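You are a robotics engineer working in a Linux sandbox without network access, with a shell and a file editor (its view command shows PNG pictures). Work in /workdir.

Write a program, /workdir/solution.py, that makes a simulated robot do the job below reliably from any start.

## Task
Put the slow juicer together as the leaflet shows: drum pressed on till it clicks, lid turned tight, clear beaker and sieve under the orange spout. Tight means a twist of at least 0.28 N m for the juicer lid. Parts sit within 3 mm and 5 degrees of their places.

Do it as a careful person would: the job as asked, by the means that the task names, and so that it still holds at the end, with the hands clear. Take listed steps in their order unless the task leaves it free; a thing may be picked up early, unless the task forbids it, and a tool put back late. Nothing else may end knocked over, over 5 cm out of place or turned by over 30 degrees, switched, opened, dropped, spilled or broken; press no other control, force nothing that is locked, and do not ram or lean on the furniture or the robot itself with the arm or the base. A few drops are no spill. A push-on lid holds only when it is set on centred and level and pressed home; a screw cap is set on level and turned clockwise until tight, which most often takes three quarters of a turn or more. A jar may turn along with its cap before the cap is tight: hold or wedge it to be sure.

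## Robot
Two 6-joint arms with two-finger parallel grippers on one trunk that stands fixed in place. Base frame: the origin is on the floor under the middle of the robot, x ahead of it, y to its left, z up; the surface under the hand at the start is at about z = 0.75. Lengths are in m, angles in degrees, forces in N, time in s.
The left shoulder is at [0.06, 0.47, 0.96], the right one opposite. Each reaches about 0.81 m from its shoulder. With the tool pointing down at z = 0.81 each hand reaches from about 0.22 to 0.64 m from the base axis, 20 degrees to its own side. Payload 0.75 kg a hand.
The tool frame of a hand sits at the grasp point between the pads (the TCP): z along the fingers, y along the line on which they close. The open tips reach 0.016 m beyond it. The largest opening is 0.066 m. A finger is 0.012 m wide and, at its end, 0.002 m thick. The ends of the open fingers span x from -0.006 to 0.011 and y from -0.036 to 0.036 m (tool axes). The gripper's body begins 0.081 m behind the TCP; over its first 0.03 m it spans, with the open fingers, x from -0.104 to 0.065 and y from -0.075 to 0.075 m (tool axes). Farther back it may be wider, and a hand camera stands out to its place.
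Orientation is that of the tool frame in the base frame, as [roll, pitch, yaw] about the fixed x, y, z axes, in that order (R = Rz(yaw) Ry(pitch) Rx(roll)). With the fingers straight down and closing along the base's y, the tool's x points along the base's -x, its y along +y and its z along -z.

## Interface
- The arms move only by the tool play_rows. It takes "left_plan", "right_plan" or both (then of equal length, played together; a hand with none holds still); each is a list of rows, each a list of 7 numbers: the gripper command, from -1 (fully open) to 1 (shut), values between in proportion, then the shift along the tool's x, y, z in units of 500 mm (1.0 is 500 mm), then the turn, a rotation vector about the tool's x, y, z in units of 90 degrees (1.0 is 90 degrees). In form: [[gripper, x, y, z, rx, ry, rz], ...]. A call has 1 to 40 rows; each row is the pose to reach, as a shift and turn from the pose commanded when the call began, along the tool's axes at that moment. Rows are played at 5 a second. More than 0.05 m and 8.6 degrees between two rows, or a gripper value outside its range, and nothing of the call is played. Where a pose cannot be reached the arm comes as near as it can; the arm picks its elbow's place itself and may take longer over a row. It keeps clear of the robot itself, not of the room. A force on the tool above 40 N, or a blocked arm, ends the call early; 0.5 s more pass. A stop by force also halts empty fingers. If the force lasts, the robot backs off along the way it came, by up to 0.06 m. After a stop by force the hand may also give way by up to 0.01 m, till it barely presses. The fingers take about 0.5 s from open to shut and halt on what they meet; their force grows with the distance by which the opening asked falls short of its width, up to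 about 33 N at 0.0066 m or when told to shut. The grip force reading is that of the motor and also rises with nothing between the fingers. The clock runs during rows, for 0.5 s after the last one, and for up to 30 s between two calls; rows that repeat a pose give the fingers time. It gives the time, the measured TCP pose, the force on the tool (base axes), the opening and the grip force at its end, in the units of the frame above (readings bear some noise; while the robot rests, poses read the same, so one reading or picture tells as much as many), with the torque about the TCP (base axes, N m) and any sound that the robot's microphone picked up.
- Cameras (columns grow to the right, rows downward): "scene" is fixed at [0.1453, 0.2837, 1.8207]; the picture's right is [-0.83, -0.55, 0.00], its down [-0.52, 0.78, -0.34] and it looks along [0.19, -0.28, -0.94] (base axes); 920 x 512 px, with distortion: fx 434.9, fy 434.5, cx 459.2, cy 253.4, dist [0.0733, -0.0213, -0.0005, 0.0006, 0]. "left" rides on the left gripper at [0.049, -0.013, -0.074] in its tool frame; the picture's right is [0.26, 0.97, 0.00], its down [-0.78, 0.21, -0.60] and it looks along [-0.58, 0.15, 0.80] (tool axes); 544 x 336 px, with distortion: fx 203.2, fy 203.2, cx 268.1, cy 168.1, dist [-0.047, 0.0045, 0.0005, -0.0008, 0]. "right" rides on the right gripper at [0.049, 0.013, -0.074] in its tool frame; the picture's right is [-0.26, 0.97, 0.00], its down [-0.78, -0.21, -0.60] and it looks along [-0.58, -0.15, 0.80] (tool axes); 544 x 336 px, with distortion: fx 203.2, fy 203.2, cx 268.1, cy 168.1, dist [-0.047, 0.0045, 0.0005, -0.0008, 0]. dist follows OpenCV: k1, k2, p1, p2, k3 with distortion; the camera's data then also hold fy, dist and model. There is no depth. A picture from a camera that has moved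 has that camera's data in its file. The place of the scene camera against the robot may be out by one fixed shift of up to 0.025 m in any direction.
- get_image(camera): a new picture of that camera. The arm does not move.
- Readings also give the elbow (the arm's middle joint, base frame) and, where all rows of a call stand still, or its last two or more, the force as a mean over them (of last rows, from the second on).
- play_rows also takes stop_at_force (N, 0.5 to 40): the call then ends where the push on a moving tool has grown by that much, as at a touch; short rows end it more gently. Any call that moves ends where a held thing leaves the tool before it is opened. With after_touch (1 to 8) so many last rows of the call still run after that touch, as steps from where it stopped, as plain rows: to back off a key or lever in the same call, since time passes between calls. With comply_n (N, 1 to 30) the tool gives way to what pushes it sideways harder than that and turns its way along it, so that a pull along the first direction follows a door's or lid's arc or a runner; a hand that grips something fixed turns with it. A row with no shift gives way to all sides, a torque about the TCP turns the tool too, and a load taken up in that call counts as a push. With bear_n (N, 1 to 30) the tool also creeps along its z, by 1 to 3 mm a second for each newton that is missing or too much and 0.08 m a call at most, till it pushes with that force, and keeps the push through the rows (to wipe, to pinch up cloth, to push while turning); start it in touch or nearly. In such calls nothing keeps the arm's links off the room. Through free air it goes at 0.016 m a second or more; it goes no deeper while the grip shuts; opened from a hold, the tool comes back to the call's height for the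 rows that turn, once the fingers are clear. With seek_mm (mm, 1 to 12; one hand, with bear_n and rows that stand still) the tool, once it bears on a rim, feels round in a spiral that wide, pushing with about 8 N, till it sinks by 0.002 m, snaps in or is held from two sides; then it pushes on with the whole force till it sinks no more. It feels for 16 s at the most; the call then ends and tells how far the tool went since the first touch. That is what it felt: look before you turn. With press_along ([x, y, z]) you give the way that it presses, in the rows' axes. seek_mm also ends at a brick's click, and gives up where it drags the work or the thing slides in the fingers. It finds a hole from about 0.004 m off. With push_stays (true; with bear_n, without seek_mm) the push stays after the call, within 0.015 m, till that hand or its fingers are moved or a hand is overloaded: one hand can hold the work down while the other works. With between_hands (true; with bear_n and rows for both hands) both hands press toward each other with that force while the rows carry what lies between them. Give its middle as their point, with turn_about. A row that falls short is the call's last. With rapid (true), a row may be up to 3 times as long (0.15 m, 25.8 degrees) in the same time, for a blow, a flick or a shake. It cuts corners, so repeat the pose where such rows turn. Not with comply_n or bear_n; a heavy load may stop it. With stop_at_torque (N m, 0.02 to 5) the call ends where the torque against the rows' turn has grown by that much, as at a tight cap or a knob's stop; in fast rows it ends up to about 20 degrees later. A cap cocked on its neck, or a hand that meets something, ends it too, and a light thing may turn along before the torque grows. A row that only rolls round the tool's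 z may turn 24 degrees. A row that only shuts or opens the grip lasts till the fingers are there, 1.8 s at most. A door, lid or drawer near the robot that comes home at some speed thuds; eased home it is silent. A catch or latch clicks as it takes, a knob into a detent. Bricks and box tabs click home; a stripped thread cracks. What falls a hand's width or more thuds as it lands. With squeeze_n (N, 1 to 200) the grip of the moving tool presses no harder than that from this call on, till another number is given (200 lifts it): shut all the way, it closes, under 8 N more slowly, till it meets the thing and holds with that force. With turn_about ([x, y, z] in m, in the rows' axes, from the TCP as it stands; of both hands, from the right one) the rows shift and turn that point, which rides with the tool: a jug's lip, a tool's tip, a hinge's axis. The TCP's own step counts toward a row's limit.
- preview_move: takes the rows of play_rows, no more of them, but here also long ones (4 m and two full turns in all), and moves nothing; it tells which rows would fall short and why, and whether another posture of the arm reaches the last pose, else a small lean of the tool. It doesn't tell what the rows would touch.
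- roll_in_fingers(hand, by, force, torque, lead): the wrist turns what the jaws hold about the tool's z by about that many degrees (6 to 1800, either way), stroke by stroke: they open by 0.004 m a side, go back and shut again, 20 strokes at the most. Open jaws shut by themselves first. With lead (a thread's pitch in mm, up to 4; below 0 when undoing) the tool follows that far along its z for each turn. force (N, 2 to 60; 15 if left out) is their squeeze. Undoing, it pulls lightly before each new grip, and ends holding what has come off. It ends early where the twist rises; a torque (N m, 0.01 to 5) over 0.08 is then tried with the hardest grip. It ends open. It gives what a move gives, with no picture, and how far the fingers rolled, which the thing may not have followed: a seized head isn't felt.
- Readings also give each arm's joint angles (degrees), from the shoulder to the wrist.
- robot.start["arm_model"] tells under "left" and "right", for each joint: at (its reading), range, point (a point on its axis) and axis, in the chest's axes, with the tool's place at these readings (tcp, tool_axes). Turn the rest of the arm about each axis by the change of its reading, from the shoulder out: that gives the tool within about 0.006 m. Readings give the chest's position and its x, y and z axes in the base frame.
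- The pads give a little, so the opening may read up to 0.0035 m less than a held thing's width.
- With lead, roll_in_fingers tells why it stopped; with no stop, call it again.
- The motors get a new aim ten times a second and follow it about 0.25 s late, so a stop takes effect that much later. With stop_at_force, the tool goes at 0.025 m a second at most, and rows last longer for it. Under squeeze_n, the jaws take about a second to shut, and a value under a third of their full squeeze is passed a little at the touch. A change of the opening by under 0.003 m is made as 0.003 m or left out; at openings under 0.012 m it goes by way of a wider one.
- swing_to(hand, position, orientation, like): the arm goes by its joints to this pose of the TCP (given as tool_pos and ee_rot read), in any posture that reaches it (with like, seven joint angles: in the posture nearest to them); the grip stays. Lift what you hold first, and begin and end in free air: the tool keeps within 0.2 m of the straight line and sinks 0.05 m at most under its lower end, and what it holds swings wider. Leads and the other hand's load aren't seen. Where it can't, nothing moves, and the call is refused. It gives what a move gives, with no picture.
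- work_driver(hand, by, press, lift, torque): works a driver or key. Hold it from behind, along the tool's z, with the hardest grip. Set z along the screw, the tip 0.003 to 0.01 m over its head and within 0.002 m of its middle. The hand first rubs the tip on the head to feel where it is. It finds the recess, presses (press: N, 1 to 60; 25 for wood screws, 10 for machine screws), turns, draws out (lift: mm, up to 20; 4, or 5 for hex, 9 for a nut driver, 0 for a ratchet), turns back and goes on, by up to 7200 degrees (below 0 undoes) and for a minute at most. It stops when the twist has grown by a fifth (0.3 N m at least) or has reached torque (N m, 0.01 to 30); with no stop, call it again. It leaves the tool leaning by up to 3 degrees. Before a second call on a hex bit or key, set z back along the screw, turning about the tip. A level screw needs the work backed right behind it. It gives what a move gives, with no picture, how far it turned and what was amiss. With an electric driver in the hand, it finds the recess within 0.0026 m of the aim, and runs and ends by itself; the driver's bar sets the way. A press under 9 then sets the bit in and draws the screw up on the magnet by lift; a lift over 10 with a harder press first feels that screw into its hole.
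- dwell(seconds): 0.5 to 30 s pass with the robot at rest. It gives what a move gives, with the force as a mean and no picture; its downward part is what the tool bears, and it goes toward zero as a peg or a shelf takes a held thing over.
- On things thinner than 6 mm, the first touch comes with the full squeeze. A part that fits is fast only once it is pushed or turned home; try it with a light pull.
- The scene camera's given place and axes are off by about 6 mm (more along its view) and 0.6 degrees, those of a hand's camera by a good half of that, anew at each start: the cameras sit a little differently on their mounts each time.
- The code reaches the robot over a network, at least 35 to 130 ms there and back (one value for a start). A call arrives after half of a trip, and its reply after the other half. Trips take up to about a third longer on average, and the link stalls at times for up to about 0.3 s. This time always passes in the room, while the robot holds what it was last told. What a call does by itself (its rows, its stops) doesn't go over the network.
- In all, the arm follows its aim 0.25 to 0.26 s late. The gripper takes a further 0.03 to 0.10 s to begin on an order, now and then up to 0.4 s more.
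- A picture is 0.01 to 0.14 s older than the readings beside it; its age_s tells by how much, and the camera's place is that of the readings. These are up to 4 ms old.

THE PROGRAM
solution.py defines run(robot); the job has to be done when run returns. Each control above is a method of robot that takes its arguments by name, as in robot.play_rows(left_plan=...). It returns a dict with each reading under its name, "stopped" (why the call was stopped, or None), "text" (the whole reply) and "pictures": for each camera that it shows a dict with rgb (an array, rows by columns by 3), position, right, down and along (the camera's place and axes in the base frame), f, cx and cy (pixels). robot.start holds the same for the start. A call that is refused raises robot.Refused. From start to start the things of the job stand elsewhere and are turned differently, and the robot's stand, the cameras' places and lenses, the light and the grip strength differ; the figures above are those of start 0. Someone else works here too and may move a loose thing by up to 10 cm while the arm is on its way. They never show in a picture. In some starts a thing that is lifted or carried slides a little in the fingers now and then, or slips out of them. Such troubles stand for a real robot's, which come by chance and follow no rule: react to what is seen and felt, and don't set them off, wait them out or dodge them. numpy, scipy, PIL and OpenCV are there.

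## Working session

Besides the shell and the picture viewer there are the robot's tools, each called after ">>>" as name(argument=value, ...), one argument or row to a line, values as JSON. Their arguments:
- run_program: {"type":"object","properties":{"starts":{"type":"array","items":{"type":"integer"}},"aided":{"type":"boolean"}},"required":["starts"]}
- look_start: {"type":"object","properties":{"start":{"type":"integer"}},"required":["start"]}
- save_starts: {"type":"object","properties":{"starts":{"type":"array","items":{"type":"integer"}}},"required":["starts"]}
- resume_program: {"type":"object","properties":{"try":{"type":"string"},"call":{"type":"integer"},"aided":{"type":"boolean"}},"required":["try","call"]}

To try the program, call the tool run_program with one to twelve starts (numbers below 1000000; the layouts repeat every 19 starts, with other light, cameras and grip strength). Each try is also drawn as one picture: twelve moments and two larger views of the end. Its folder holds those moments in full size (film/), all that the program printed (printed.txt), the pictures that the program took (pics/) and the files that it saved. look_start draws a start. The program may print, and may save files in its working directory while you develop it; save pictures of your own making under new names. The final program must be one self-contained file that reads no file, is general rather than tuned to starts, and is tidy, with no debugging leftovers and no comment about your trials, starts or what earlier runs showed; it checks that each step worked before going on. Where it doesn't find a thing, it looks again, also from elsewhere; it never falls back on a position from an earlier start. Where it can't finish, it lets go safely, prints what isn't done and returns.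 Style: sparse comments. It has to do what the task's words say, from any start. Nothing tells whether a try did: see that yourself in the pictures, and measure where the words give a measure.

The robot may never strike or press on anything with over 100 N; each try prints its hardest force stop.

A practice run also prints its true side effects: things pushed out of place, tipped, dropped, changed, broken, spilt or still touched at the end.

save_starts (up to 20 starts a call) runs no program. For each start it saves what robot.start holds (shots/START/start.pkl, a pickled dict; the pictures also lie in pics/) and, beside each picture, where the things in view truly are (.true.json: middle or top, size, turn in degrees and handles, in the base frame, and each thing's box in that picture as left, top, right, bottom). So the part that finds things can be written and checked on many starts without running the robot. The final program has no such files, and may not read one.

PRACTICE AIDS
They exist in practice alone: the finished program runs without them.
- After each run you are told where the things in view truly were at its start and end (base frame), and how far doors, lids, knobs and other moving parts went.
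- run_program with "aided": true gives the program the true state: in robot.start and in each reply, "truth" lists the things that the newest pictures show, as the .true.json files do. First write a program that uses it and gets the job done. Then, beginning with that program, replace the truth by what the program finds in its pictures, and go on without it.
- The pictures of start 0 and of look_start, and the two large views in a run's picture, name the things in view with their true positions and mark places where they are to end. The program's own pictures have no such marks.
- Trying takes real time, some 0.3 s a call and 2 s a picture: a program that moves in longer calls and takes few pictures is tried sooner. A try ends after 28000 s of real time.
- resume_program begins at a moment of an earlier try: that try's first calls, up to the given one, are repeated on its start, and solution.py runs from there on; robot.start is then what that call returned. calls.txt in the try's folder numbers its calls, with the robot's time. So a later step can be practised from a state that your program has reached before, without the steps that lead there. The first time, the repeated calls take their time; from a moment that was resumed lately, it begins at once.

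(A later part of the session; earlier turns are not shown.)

View /workdir/view/m0.png

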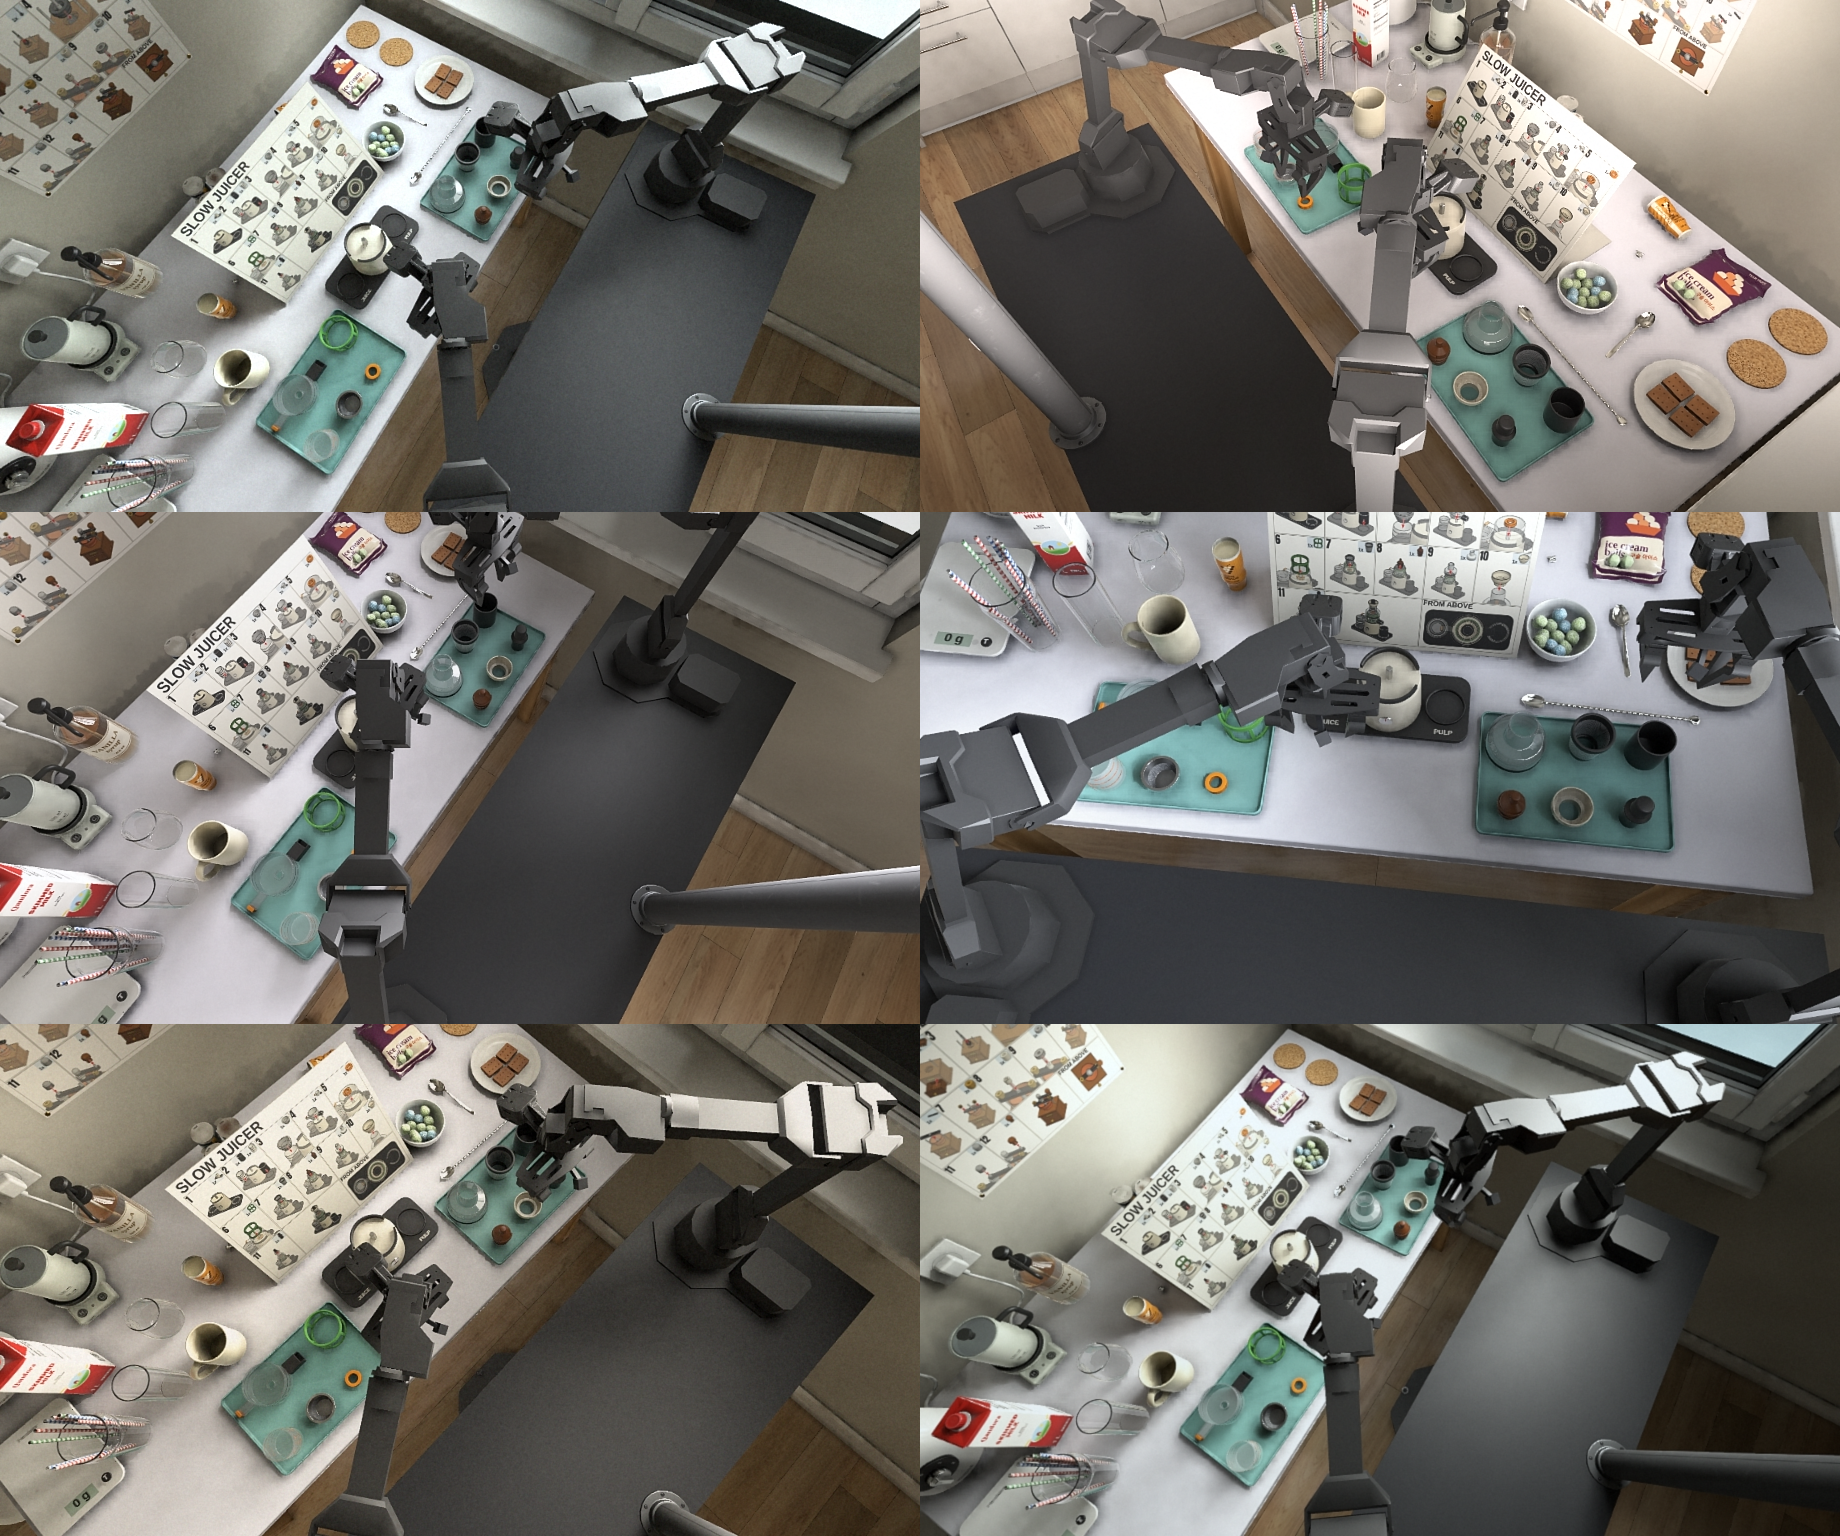

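View /workdir/view/m1.png

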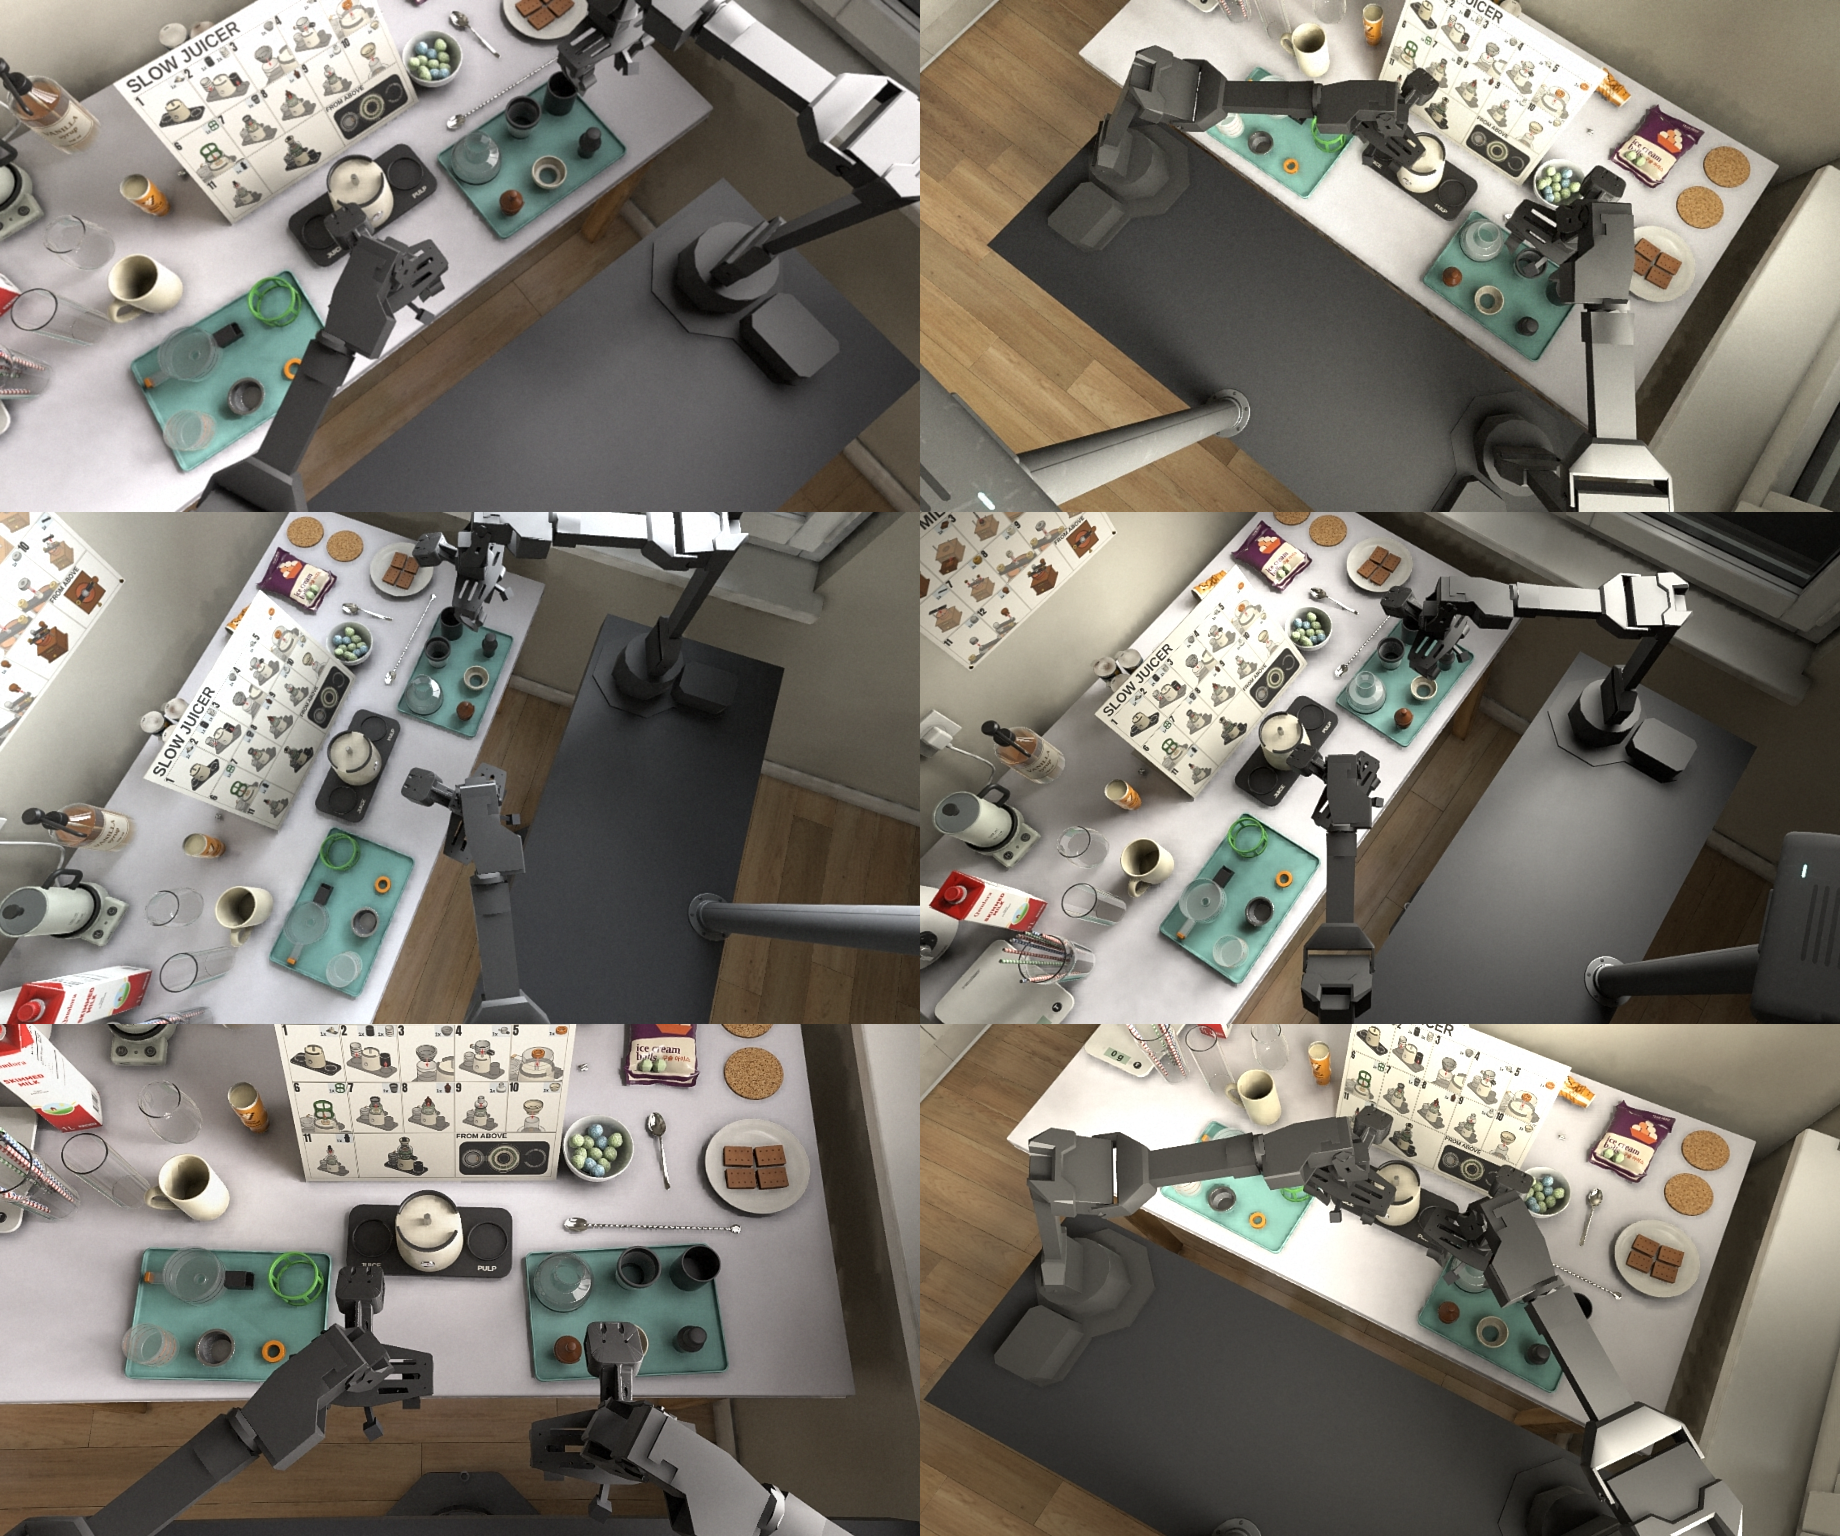

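View /workdir/view/m2.png

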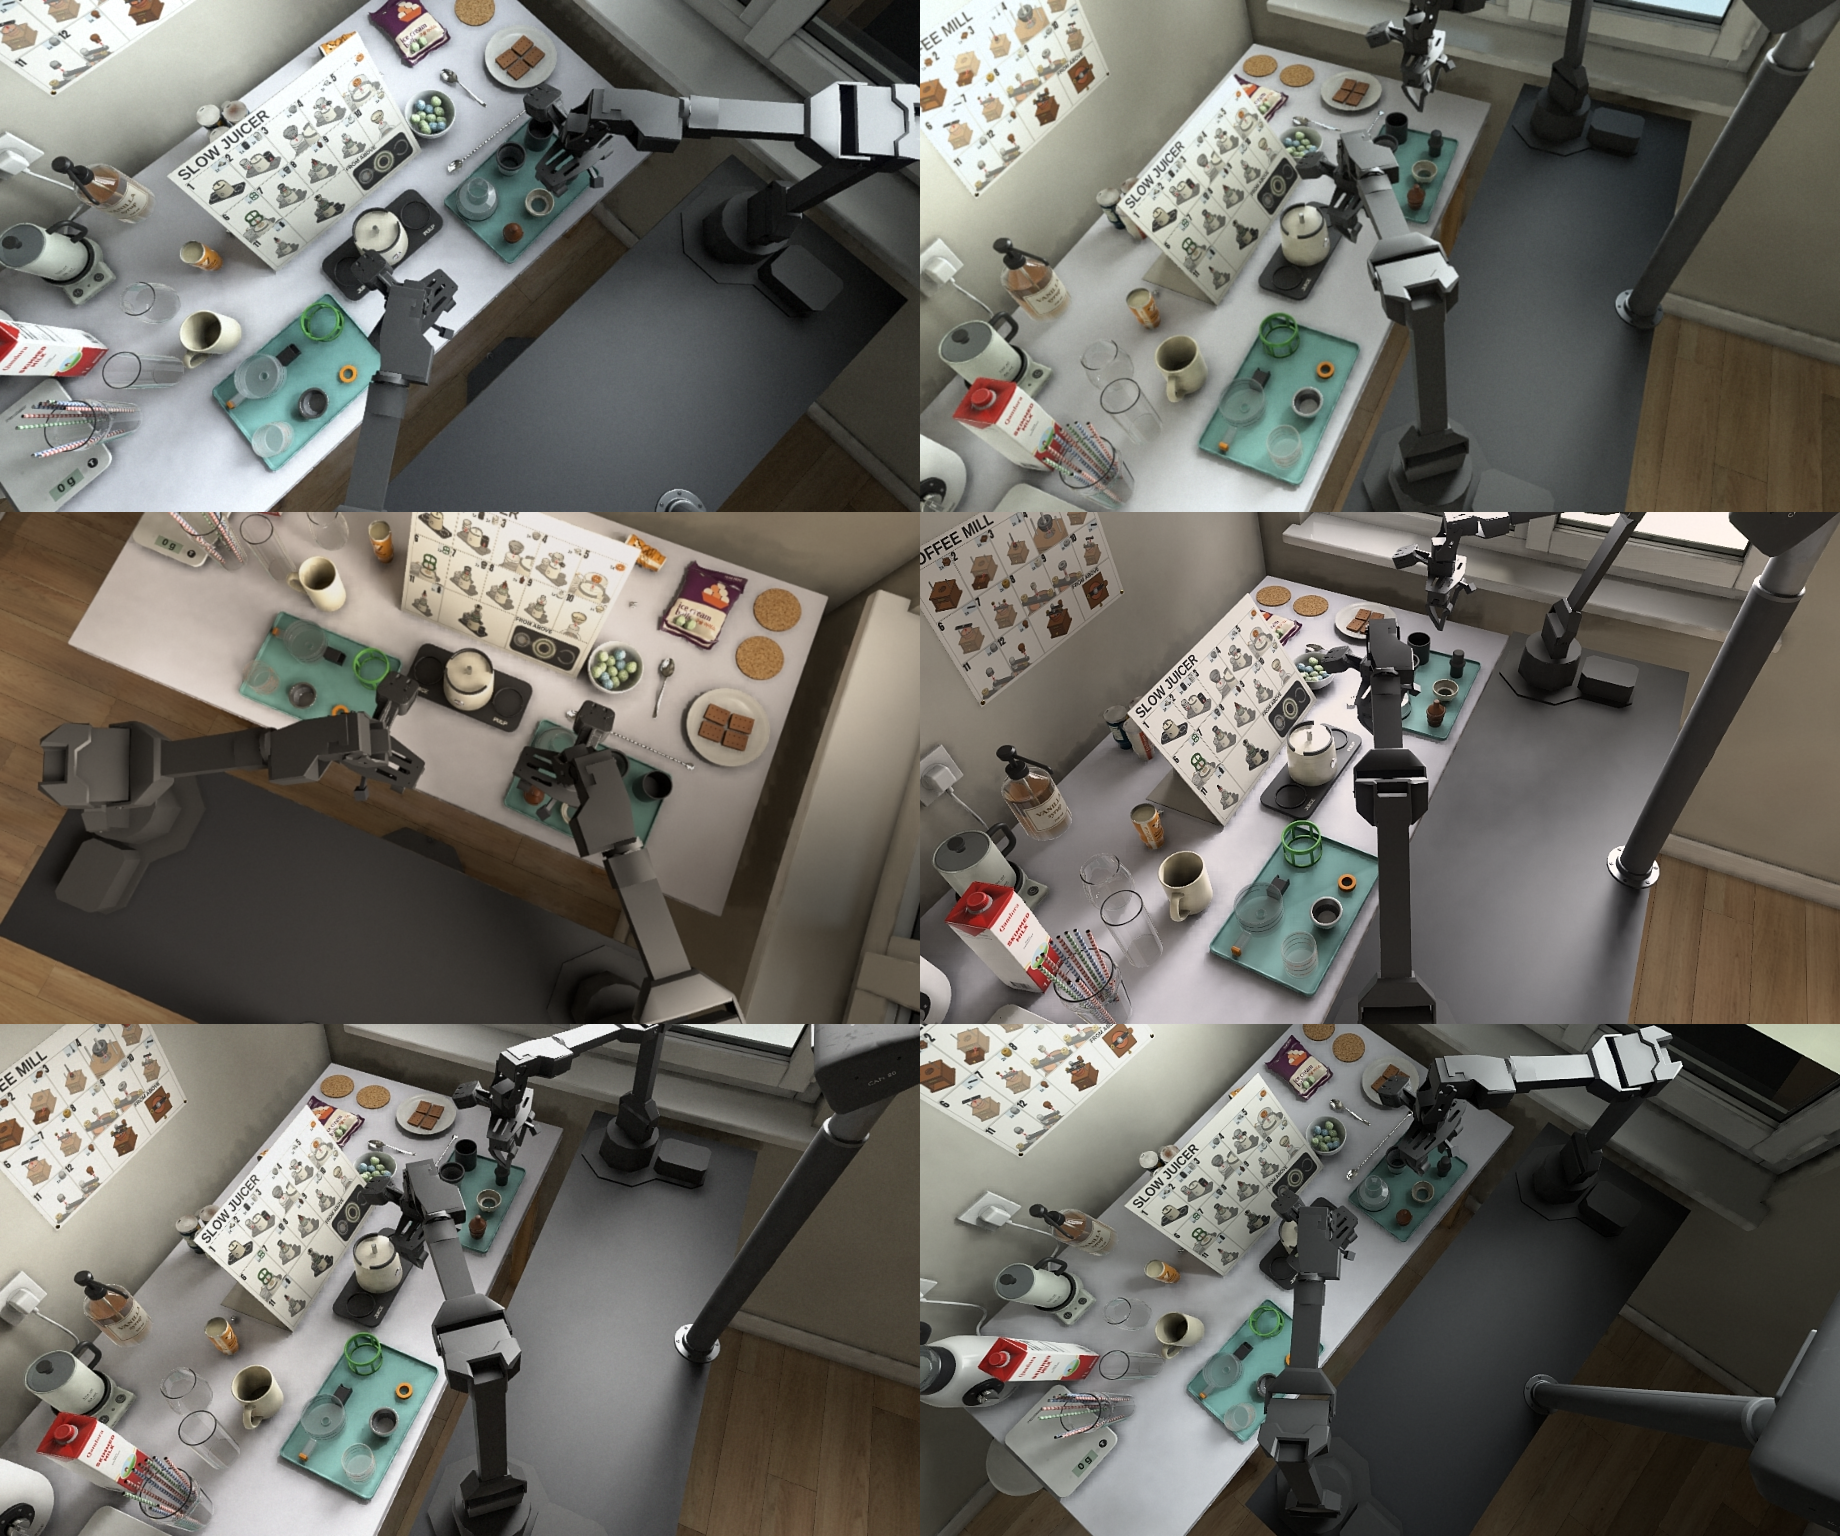

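```bash
cd /workdir; cat > tools/base.py <<'EOF'
import numpy as np, cv2, pickle, json
from scipy.spatial.transform import Rotation as Rot
np.set_printoptions(precision=4, suppress=True, linewidth=200)
DOWN = np.diag([-1.0, 1.0, -1.0])
def rpy(a): return Rot.from_euler('xyz', a, degrees=True).as_matrix()
def Rz(d): return Rot.from_euler('z', d, degrees=True).as_matrix()
def Ry(d): return Rot.from_euler('y', d, degrees=True).as_matrix()
def Rx(d): return Rot.from_euler('x', d, degrees=True).as_matrix()
def rv(R): return Rot.from_matrix(R).as_rotvec(degrees=True)
LOG = []
class Arm:
    def __init__(s, robot, side):
        s.r, s.side = robot, side
        s.last = robot.start
        s.p, s.R = s.meas()
        s.g = -1.0
    def meas(s):
        return np.array(s.last[s.side + '_tool_pos']), rpy(s.last[s.side + '_ee_rot'])
    def rows(s, p, R, step=0.04, ang=8.0, g=None, hold=0, n=None):
        g = s.g if g is None else g
        d = s.R.T @ (np.array(p) - s.p); w = rv(s.R.T @ R)
        n = n or max(1, int(np.ceil(max(np.linalg.norm(d) / step, np.linalg.norm(w) / ang))))
        rows = [[g, *(d * k / n / 0.5), *(w * k / n / 90)] for k in range(1, n + 1)]
        rows += [rows[-1]] * hold
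        return [[float(x) for x in r] for r in rows]
    def go(s, p, R=None, step=0.04, ang=8.0, g=None, hold=0, n=None, say=True, **kw):
        R = s.R if R is None else R
        rows = s.rows(p, R, step, ang, g, hold, n)
        s.last = s.r.play_rows(**{s.side + '_plan': rows}, **kw)
        s.p, s.R = np.array(p, float), R
        if g is not None: s.g = g
        if say: s.say()
        LOG.append(dict(side=s.side, p=s.p, R=s.R, rep={k: v for k, v in s.last.items() if k != 'pictures'}))
        return s.last
    def say(s, tag=''):
        p, R = s.meas(); l = s.last; h = s.side
        print(tag, h, 't', l['time_s'], 'cmd', s.p, 'err', ((p - s.p) * 1000).round(1), 'rot', rv(R @ s.R.T).round(1), 'F', l[h + '_contact_force'], 'T', l[h + '_torque'], 'w', l[h + '_width'], l[h + '_grip_force'], 'stop', l['stopped'], list(l.get('pictures', {})))
def truth(rep, name):
    for t in rep['truth'] if isinstance(rep['truth'], list) else rep['truth']['things']:
        if t['name'] == name: return t
def cam_pose(side, pos, along, roll=0):
    """tool pose that puts the hand camera at pos looking along; picture's right kept near base +y"""
    sg = -1 if side == 'left' else 1
    c = np.array([0.049, sg * 0.013, -0.074])
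    r = np.array([-sg * 0.26, 0.97, 0]); a = np.array([-0.58, -sg * 0.15, 0.80])
    r /= np.linalg.norm(r); a -= r * (a @ r); a /= np.linalg.norm(a)
    C = np.c_[r, np.cross(a, r), a]
    a = np.array(along, float); a /= np.linalg.norm(a)
    r = np.array([0, 1.0, 0]); r -= a * (a @ r); r /= np.linalg.norm(r)
    W = np.c_[r, np.cross(a, r), a] @ Rz(roll)
    R = W @ C.T
    return np.array(pos) - R @ c, R
EOF
cat > tools/e1.py <<'EOF'
def run(robot):
    print(robot.start.keys(), type(robot.start.get('truth')))
    print([m for m in dir(robot) if not m.startswith('_')])
    L, Rr = Arm(robot, 'left'), Arm(robot, 'right')
    bx, by = 0.55, 0.055
    r = Rr.go([0.30, -0.35, 1.05], DOWN)
    print(r['text'])
    print(r.keys())
    foot = np.array([bx + 0.108, by, 0.75]); up = np.array([np.sin(np.radians(27)), 0, np.cos(np.radians(27))]); nrm = np.array([up[2], 0, -up[0]])
    L.go([0.40, 0.1, 1.05], DOWN)
    p, R = cam_pose('left', foot + up * 0.12 - nrm * 0.27, nrm)
    print(p, R)
    print(robot.preview_move(left_plan=L.rows(p, R))['text'])
    L.go(p, R, hold=2)
    r = robot.get_image(camera='left'); print(r['text'])
    for v in (0.24, 0.16, 0.08):
        for u in (0.16, 0.08, 0, -0.08, -0.16):
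            tgt = foot + up * v + np.array([0, u * (1 if v != 0.16 else -1), 0])
            d = 0.135
            p, R = cam_pose('left', tgt - nrm * d, nrm)
            if p[2] < 0.91 and abs(p[1] - by) < 0.13:
                a = np.array([np.cos(np.radians(45)), 0, -np.sin(np.radians(45))])
                p, R = cam_pose('left', tgt - a * 0.19, a)
            L.go(p, R, hold=2)
    pickle.dump(LOG, open('log.pkl', 'wb'))
EOF
cat tools/base.py tools/e1.py > solution.py
python3 - <<'EOF'
import sys; sys.path.insert(0,'/workdir/tools')
from base import *
import pickle
# leaflet corners from scene picture start 13, 7
def ray(c,uv):
    K=np.array([[c['f'],0,c['cx']],[0,c['fy'],c['cy']],[0,0,1]])
    x=cv2.undistortPoints(np.array([[uv]],float),K,c['dist'])[0,0]
    return x[0]*c['right']+x[1]*c['down']+c['along']
c=pickle.load(open('/workdir/shots/0/start.pkl','rb'))['pictures']['scene']
for uv,z in (((195,217),1.015),((331,76),1.015),((296,289),0.75),((398,165),0.75)):
    d=ray(c,uv); print(c['position']+d*(z-c['position'][2])/d[2])
bx,by=.55,.055
foot = np.array([bx + 0.108, by, 0.75]); up = np.array([np.sin(np.radians(27)), 0, np.cos(np.radians(27))]); nrm = np.array([up[2], 0, -up[0]])
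for v in (.24,.16,.08):
    p,R=cam_pose('left',foot+up*v-nrm*.135,nrm); print(p,R[:,2], (p-foot)@nrm, (p+R@[-.104,0,-.081]-foot)@nrm)
EOF
```

```text
[0.7864 0.2672 1.015 ]
[ 0.7864 -0.1548  1.015 ]
[0.6497 0.268  0.75  ]
[ 0.6502 -0.1644  0.75  ]
[0.7248 0.0549 0.9811] [ 0.4411  0.     -0.8975] -0.045380129903906864 -0.05000484275340696
[0.6885 0.0549 0.9098] [ 0.4411  0.     -0.8975] -0.04538012990390689 -0.050004842753407
[0.6522 0.0549 0.8385] [ 0.4411  0.     -0.8975] -0.04538012990390687 -0.05000484275340697
```

```bash
cd /workdir; sed -i 's/bx + 0.108/bx + 0.100/' tools/e1.py; cat tools/base.py tools/e1.py > solution.py
```

```text
(no output)
```

>>> run_program(
  starts=[0],
  aided=true,
)

```text
start 0: the program ran to its end; ended at 24 s after 20 calls; force stops 1, the hardest at 42 N; side effects: none; picture: runs/002_start0/film.png
truly, at the start (base frame, m): slow juicer base middle [0.55, 0.055, 0.813], turned -90.0 degrees; green wiper cage middle [0.487, 0.29, 0.781], turned -90.0 degrees; clear juice beaker middle [0.376, 0.497, 0.786], turned -90.0 degrees; froth sieve middle [0.375, 0.403, 0.769], turned -90.0 degrees; orange seal middle [0.375, 0.321, 0.759], turned -90.0 degrees; cone strainer middle [0.484, -0.308, 0.786], turned -91.0 degrees; black pulp beaker middle [0.483, -0.402, 0.786], turned -91.0 degrees; brown auger middle [0.369, -0.189, 0.788], turned -91.0 degrees; cream feed cone middle [0.373, -0.282, 0.771], turned -91.0 degrees; black pusher middle [0.371, -0.376, 0.79], turned -91.0 degrees; juicing drum middle [0.488, 0.447, 0.779], turned -90.0 degrees; juicer lid middle [0.48, -0.198, 0.796], turned -91.0 degrees; right juicer tray middle [0.429, -0.291, 0.756], turned -91.0 degrees; left juicer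 tray middle [0.433, 0.392, 0.756], turned -90.0 degrees; juicer leaflet middle [0.755, 0.055, 0.883], turned -90.0 degrees
truly, at the end (base frame, m): slow juicer base middle [0.558, 0.049, 0.813], turned -89.0 degrees; green wiper cage middle [0.487, 0.29, 0.781], turned -90.0 degrees; clear juice beaker middle [0.376, 0.497, 0.786], turned -90.0 degrees; froth sieve middle [0.375, 0.403, 0.769], turned -90.0 degrees; orange seal middle [0.375, 0.321, 0.759], turned -90.0 degrees; cone strainer middle [0.484, -0.308, 0.786], turned -91.0 degrees; black pulp beaker middle [0.483, -0.402, 0.786], turned -91.0 degrees; brown auger middle [0.369, -0.189, 0.788], turned -91.0 degrees; cream feed cone middle [0.373, -0.282, 0.771], turned -91.0 degrees; black pusher middle [0.371, -0.376, 0.79], turned -91.0 degrees; juicing drum middle [0.48, 0.442, 0.779], turned -95.0 degrees; juicer lid middle [0.48, -0.198, 0.796], turned -91.0 degrees; juicer leaflet middle [0.755, 0.055, 0.883], turned -90.0 degrees; left juicer tray middle [0.433, 0.392, 0.756], turned -90.0 degrees; mug middle [0.62, 0.445, 0.797], turned 110.0 degrees; crumpled foil lid middle [0.801, 0.282, 0.753], turned -38.0 degrees
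p None []
taken
 left t 5.8 cmd [0.7168 0.2149 0.9811] err [-107.7  -94.9  -33.6] rot [-0.1  0.8  0.6] F [-6.7, 5.1, -1.0] T [-0.03, -0.09, 0.08] w 0.066 0.1 stop None []
 left t 6.6 cmd [0.7168 0.1349 0.9811] err [-108.3  -18.8  -30.3] rot [-0.5  0.4  0.4] F [-2.8, 2.9, 0.4] T [-0.02, -0.02, 0.02] w 0.066 0.0 stop None []
 left t 7.3 cmd [0.7168 0.0549 0.9811] err [-108.8   58.8  -30. ] rot [-0.6  0.2  0.1] F [0.5, 0.1, 0.3] T [0.02, 0.08, -0.02] w 0.066 0.1 stop None []
 left t 8.1 cmd [ 0.7168 -0.0251  0.9811] err [-108.3  138.1  -34.9] rot [-0.5  0.4  0.1] F [1.5, 0.2, -0.7] T [0.04, 0.08, -0.07] w 0.066 0.0 stop None []
 left t 8.8 cmd [ 0.7168 -0.1051  0.9811] err [-110.   217.1  -39.8] rot [-0.1  0.9 -0. ] F [1.2, -0.1, -1.4] T [0.04, 0.08, -0.03] w 0.066 0.0 stop None []
 left t 10.4 cmd [ 0.6805 -0.1051  0.9098] err [-107.4  217.6  -38.2] rot [-0.3  0.3  0.2] F [12.8, -9.2, 1.0] T [0.0, 0.03, 0.03] w 0.066 0.0 stop None []
 left t 12.0 cmd [ 0.649  -0.0251  0.9609] err [-109.9  212.7  -44.5] rot [-0.3  1.2 -0.1] F [5.9, -4.3, -1.6] T [0.01, -0.07, 0.07] w 0.066 0.2 stop None []
 left t 13.3 cmd [0.649  0.0549 0.9609] err [-109.4  214.   -39.7] rot [-0.8  1.1  0.2] F [10.2, -4.0, -1.0] T [0.04, 0.03, 0.08] w 0.066 0.1 stop None []
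 left t 14.9 cmd [0.649  0.1349 0.9609] err [-108.5  212.8  -42. ] rot [-0.8  1.   0.1] F [10.6, -2.6, -1.2] T [0.03, 0.05, 0.08] w 0.066 0.0 stop None []
 left t 16.5 cmd [0.6805 0.2149 0.9098] err [-109.7  209.7  -41.4] rot [-1.4  0.6  0.1] F [6.5, -1.2, -1.2] T [-0.06, 0.11, 0.08] w 0.066 0.1 stop None []
 left t 18.0 cmd [0.6442 0.2149 0.8385] err [-107.4  210.9  -32. ] rot [-1.2 -0.6 -0.2] F [2.1, 0.9, 3.3] T [0.0, 0.07, -0.04] w 0.066 0.0 stop None []
 left t 19.6 cmd [0.6127 0.1349 0.8896] err [-114.1  213.7  -41.4] rot [-0.6  1.3 -0.2] F [-2.3, 0.5, -3.4] T [0.0, -0.08, -0.1] w 0.066 0.0 stop None []
 left t 21.1 cmd [0.6127 0.0549 0.8896] err [-113.7  211.6  -33.3] rot [-0.7  0.4 -0.2] F [-7.2, 3.1, 0.5] T [-0.04, -0.04, -0.03] w 0.066 0.1 stop None []
 left t 22.5 cmd [ 0.6127 -0.0251  0.8896] err [-114.8  211.4  -33.6] rot [-0.6  0.4 -0.3] F [-8.9, 4.8, 1.1] T [-0.06, -0.04, -0.07] w 0.066 0.0 stop None []
 left t 23.8 cmd [ 0.6442 -0.1051  0.8385] err [-117.7  243.3  -12. ] rot [1.4 4.7 0.2] F [4.9, -5.4, 0.7] T [-0.18, 0.0, -0.13] w 0.0657 0.0 stop stopped in row 4 (left hand): the force on the tool passed its limit at 42 N (the readings are from after the stop); the commanded pose is now the measured one []
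```

```bash
cd /workdir; ls -R runs | head -40; head -c 5000 runs/002_start0/printed.txt; cat runs/002_start0/calls.txt | cut -c1-200 | head
```

```text
runs:
002_start0

runs/002_start0:
calls.txt
film
film.png
log.pkl
pics
printed.txt
solution.py

runs/002_start0/film:
00_0s.png
01_0s.png
02_6s.png
03_6s.png
04_12s.png
05_12s.png
06_18s.png
07_18s.png
08_24s.png
09_24s.png
10_24s.png
11_24s.png

runs/002_start0/pics:
000_left.json
000_left.png
000_right.json
000_right.png
000_scene.json
000_scene.png
005_left.json
005_left.png
dict_keys(['stopped', 'text', 'time_s', 'left_tool_pos', 'left_ee_rot', 'left_contact_force', 'left_torque', 'left_width', 'left_grip_force', 'left_joint angles', 'left_elbow', 'right_tool_pos', 'right_ee_rot', 'right_contact_force', 'right_torque', 'right_width', 'right_grip_force', 'right_joint angles', 'right_elbow', 'chest position', 'chest axes', 'truth', 'pictures', 'arm_model']) <class 'list'>
['Refused', 'start']
 right t 1.4 cmd [ 0.3  -0.35  1.05] err [-2.   1.1 -0.1] rot [ 0.2 -0.2  0. ] F [4.3, 4.0, 1.8] T [-0.04, 0.02, -0.11] w 0.066 0.1 stop None []
time_s: 1.4
left_tool_pos: [0.3451, 0.0696, 0.9921]
left_ee_rot: [179.0, -0.9, 179.7]
left_contact_force: [2.0, -3.4, 2.2]
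left_torque: [0.07, 0.02, 0.03]
left_width: 0.066
left_grip_force: 0.0
left_joint angles: [54.5, 28.7, 0.0, 61.9, 0.1, 90.8, 54.1]
left_elbow: [0.1742, 0.3099, 1.1951]
right_tool_pos: [0.298, -0.3489, 1.0499]
right_ee_rot: [179.8, 0.2, 180.0]
right_contact_force: [4.3, 4.0, 1.8]
right_torque: [-0.04, 0.02, -0.11]
right_width: 0.066
right_grip_force: 0.1
right_joint angles: [26.9, -17.5, 0.0, 110.2, 0.1, 87.0, 26.9]
right_elbow: [0.0301, -0.4849, 1.2642]
right joints allow a turn about the tool's z of: [140.0, -200.0]
chest position: [-0.0001, -0.0002, 0.9599]
chest axes: [[1.0, 0.0, 0.0], [0.0, 1.0, 0.0], [0.0, 0.0, 1.0]]
dict_keys(['stopped', 'text', 'time_s', 'left_tool_pos', 'left_ee_rot', 'left_contact_force', 'left_torque', 'left_width', 'left_grip_force', 'left_joint angles', 'left_elbow', 'right_tool_pos', 'right_ee_rot', 'right_contact_force', 'right_torque', 'right_width', 'right_grip_force', 'right_joint angles', 'right_elbow', "right joints allow a turn about the tool's z of", 'chest position', 'chest axes', 'truth', 'pictures'])
 left t 2.6 cmd [0.4  0.1  1.05] err [0.3 2.6 1.6] rot [-0.1 -0.   0.3] F [-9.3, 9.4, -5.6] T [-0.05, -0.03, 0.07] w 0.066 0.1 stop None []
[0.542  0.0549 0.9354] [[-0.8669  0.2324  0.4411]
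 [ 0.2589  0.9659  0.    ]
 [-0.426   0.1142 -0.8975]]
every row is in reach
 left t 4.6 cmd [0.542  0.0549 0.9354] err [ 0.4  1.1 -3.2] rot [0.  0.6 0.1] F [-11.5, 9.8, -1.8] T [-0.01, 0.14, 0.08] w 0.066 0.0 stop None []
taken
 left t 5.8 cmd [0.7168 0.2149 0.9811] err [-107.7  -94.9  -33.6] rot [-0.1  0.8  0.6] F [-6.7, 5.1, -1.0] T [-0.03, -0.09, 0.08] w 0.066 0.1 stop None []
 left t 6.6 cmd [0.7168 0.1349 0.9811] err [-108.3  -18.8  -30.3] rot [-0.5  0.4  0.4] F [-2.8, 2.9, 0.4] T [-0.02, -0.02, 0.02] w 0.066 0.0 stop None []
 left t 7.3 cmd [0.7168 0.0549 0.9811] err [-108.8   58.8  -30. ] rot [-0.6  0.2  0.1] F [0.5, 0.1, 0.3] T [0.02, 0.08, -0.02] w 0.066 0.1 stop None []
 left t 8.1 cmd [ 0.7168 -0.0251  0.9811] err [-108.3  138.1  -34.9] rot [-0.5  0.4  0.1] F [1.5, 0.2, -0.7] T [0.04, 0.08, -0.07] w 0.066 0.0 stop None []
 left t 8.8 cmd [ 0.7168 -0.1051  0.9811] err [-110.   217.1  -39.8] rot [-0.1  0.9 -0. ] F [1.2, -0.1, -1.4] T [0.04, 0.08, -0.03] w 0.066 0.0 stop None []
 left t 10.4 cmd [ 0.6805 -0.1051  0.9098] err [-107.4  217.6  -38.2] rot [-0.3  0.3  0.2] F [12.8, -9.2, 1.0] T [0.0, 0.03, 0.03] w 0.066 0.0 stop None []
 left t 12.0 cmd [ 0.649  -0.0251  0.9609] err [-109.9  212.7  -44.5] rot [-0.3  1.2 -0.1] F [5.9, -4.3, -1.6] T [0.01, -0.07, 0.07] w 0.066 0.2 stop None []
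 left t 13.3 cmd [0.649  0.0549 0.9609] err [-109.4  214.   -39.7] rot [-0.8  1.1  0.2] F [10.2, -4.0, -1.0] T [0.04, 0.03, 0.08] w 0.066 0.1 stop None []
 left t 14.9 cmd [0.649  0.1349 0.9609] err [-108.5  212.8  -42. ] rot [-0.8  1.   0.1] F [10.6, -2.6, -1.2] T [0.03, 0.05, 0.08] w 0.066 0.0 stop None []
 left t 16.5 cmd [0.6805 0.2149 0.9098] err [-109.7  209.7  -41.4] rot [-1.4  0.6  0.1] F [6.5, -1.2, -1.2] T [-0.06, 0.11, 0.08] w 0.066 0.1 stop None []
 left t 18.0 cmd [0.6442 0.2149 0.8385] err [-107.4  210.9  -32. ] rot [-1.2 -0.6 -0.2] F [2.1, 0.9, 3.3] T [0.0, 0.07, -0.04] w 0.066 0.0 stop None []
 left t 19.6 cmd [0.6127 0.1349 0.8896] err [-114.1  213.7  -41.4] rot [-0.6  1.3 -0.2] F [-2.3, 0.5, -3.4] T [0.0, -0.08, -0.1] w 0.066 0.0 stop None []
 left t 21.1 cmd [0.6127 0.0549 0.8896] err [-113.7  211.6  -33.3] rot [-0.7  0.4 -0.2] F [-7.2, 3.1, 0.5] T [-0.04, -0.04, -0.03] w 0.066 0.1 stop None []
 left t 22.5 cmd [ 0.6127 -0.0251  0.8896] err [-114.8  211.4  -33.6] rot [-0.6  0.4 -0.3] F [-8.9, 4.8, 1.1] T [-0.06, -0.04, -0.07] w 0.066 0.0 stop None []
 left t 23.8 cmd [ 0.6442 -0.1051  0.8385] err [-117.7  243.3  -12. ] rot [1.4 4.7 0.2] F [4.9, -5.4, 0.7] T [-0.18, 0.0, -0.13] w 0.0657 0.0 stop stopped in row 4 (left hand): the force on the tool passed its limit at 42 N (the readings are from after the stop); the commanded pose is now the measured one []
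1 1.4 s play_rows
2 2.6 s play_rows
3 2.7 s preview_move
4 4.6 s play_rows
5 4.7 s get_image
6 5.8 s play_rows
7 6.6 s play_rows
8 7.3 s play_rows
9 8.1 s play_rows
10 8.8 s play_rows
```

```bash
cd /workdir; python3 -c "
import pickle
L=pickle.load(open('runs/002_start0/log.pkl','rb'))
for i in (3,4,-1):
    print([l for l in L[i]['rep']['text'].split('\n') if not l.startswith(('right','chest'))]); print(L[i]['rep'].keys()-L[0]['rep'].keys())
print(L[3]['rep']['truth'][:1])
"
```

```text
['time_s: 5.8', 'left_tool_pos: [0.6091, 0.12, 0.9475]', 'left_ee_rot: [173.1, 24.5, 164.1]', 'left_contact_force: [-6.7, 5.1, -1.0]', 'left_torque: [-0.03, -0.09, 0.08]', 'left_width: 0.066', 'left_grip_force: 0.1', 'left_joint angles: [37.1, 59.5, 0.0, 17.6, -15.2, 82.6, 21.9]', 'left_elbow: [0.29, 0.296, 1.061]', 'left hand out of reach, approached as far as the arm can: row 3 (row 3: the arm is stretched; short by 0.013 m and 0.0 degrees)', "left joints allow a turn about the tool's z of: [190.0, -150.0]"]
{"left joints allow a turn about the tool's z of", 'left hand out of reach, approached as far as the arm can'}
['time_s: 6.6', 'left_tool_pos: [0.6085, 0.1161, 0.9508]', 'left_ee_rot: [173.4, 25.0, 164.0]', 'left_contact_force: [-2.8, 2.9, 0.4]', 'left_torque: [-0.02, -0.02, 0.02]', 'left_width: 0.066', 'left_grip_force: 0.0', 'left_joint angles: [37.4, 60.8, 0.0, 14.5, -15.1, 83.8, 21.7]', 'left_elbow: [0.2909, 0.2929, 1.0541]', 'left hand out of reach, approached as far as the arm can: row 1 (row 1: the arm is stretched; short by 0.037 m and 0.0 degrees)', "left joints allow a turn about the tool's z of: [190.0, -150.0]"]
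{"left joints allow a turn about the tool's z of", 'left hand out of reach, approached as far as the arm can'}
['time_s: 23.8', 'left_tool_pos: [0.5265, 0.1382, 0.8265]', 'left_ee_rot: [172.8, 20.3, 163.6]', 'left_contact_force: [4.9, -5.4, 0.7]', 'left_torque: [-0.18, 0.0, -0.13]', 'left_width: 0.0657', 'left_grip_force: 0.0', 'left_joint angles: [40.5, 42.5, 0.0, 72.8, -19.3, 50.5, 35.9]', 'left_elbow: [0.248, 0.3101, 1.1411]', "left joints allow a turn about the tool's z of: [210.0, -140.0]", 'stops so far: 1, the hardest at 42 N', 'stopped in row 4 (left hand): the force on the tool passed its limit at 42 N (the readings are from after the stop); the commanded pose is now the measured one']
{"left joints allow a turn about the tool's z of", 'stops so far', 'stopped in row 4 (left hand)'}
[{'name': 'slow juicer base', 'centre': [0.55, 0.055, 0.813], 'size': [0.27, 0.12, 0.126], 'yaw': -90.0, 'tilt': 0, 'foot_top_z': [0.75, 0.876]}]
```

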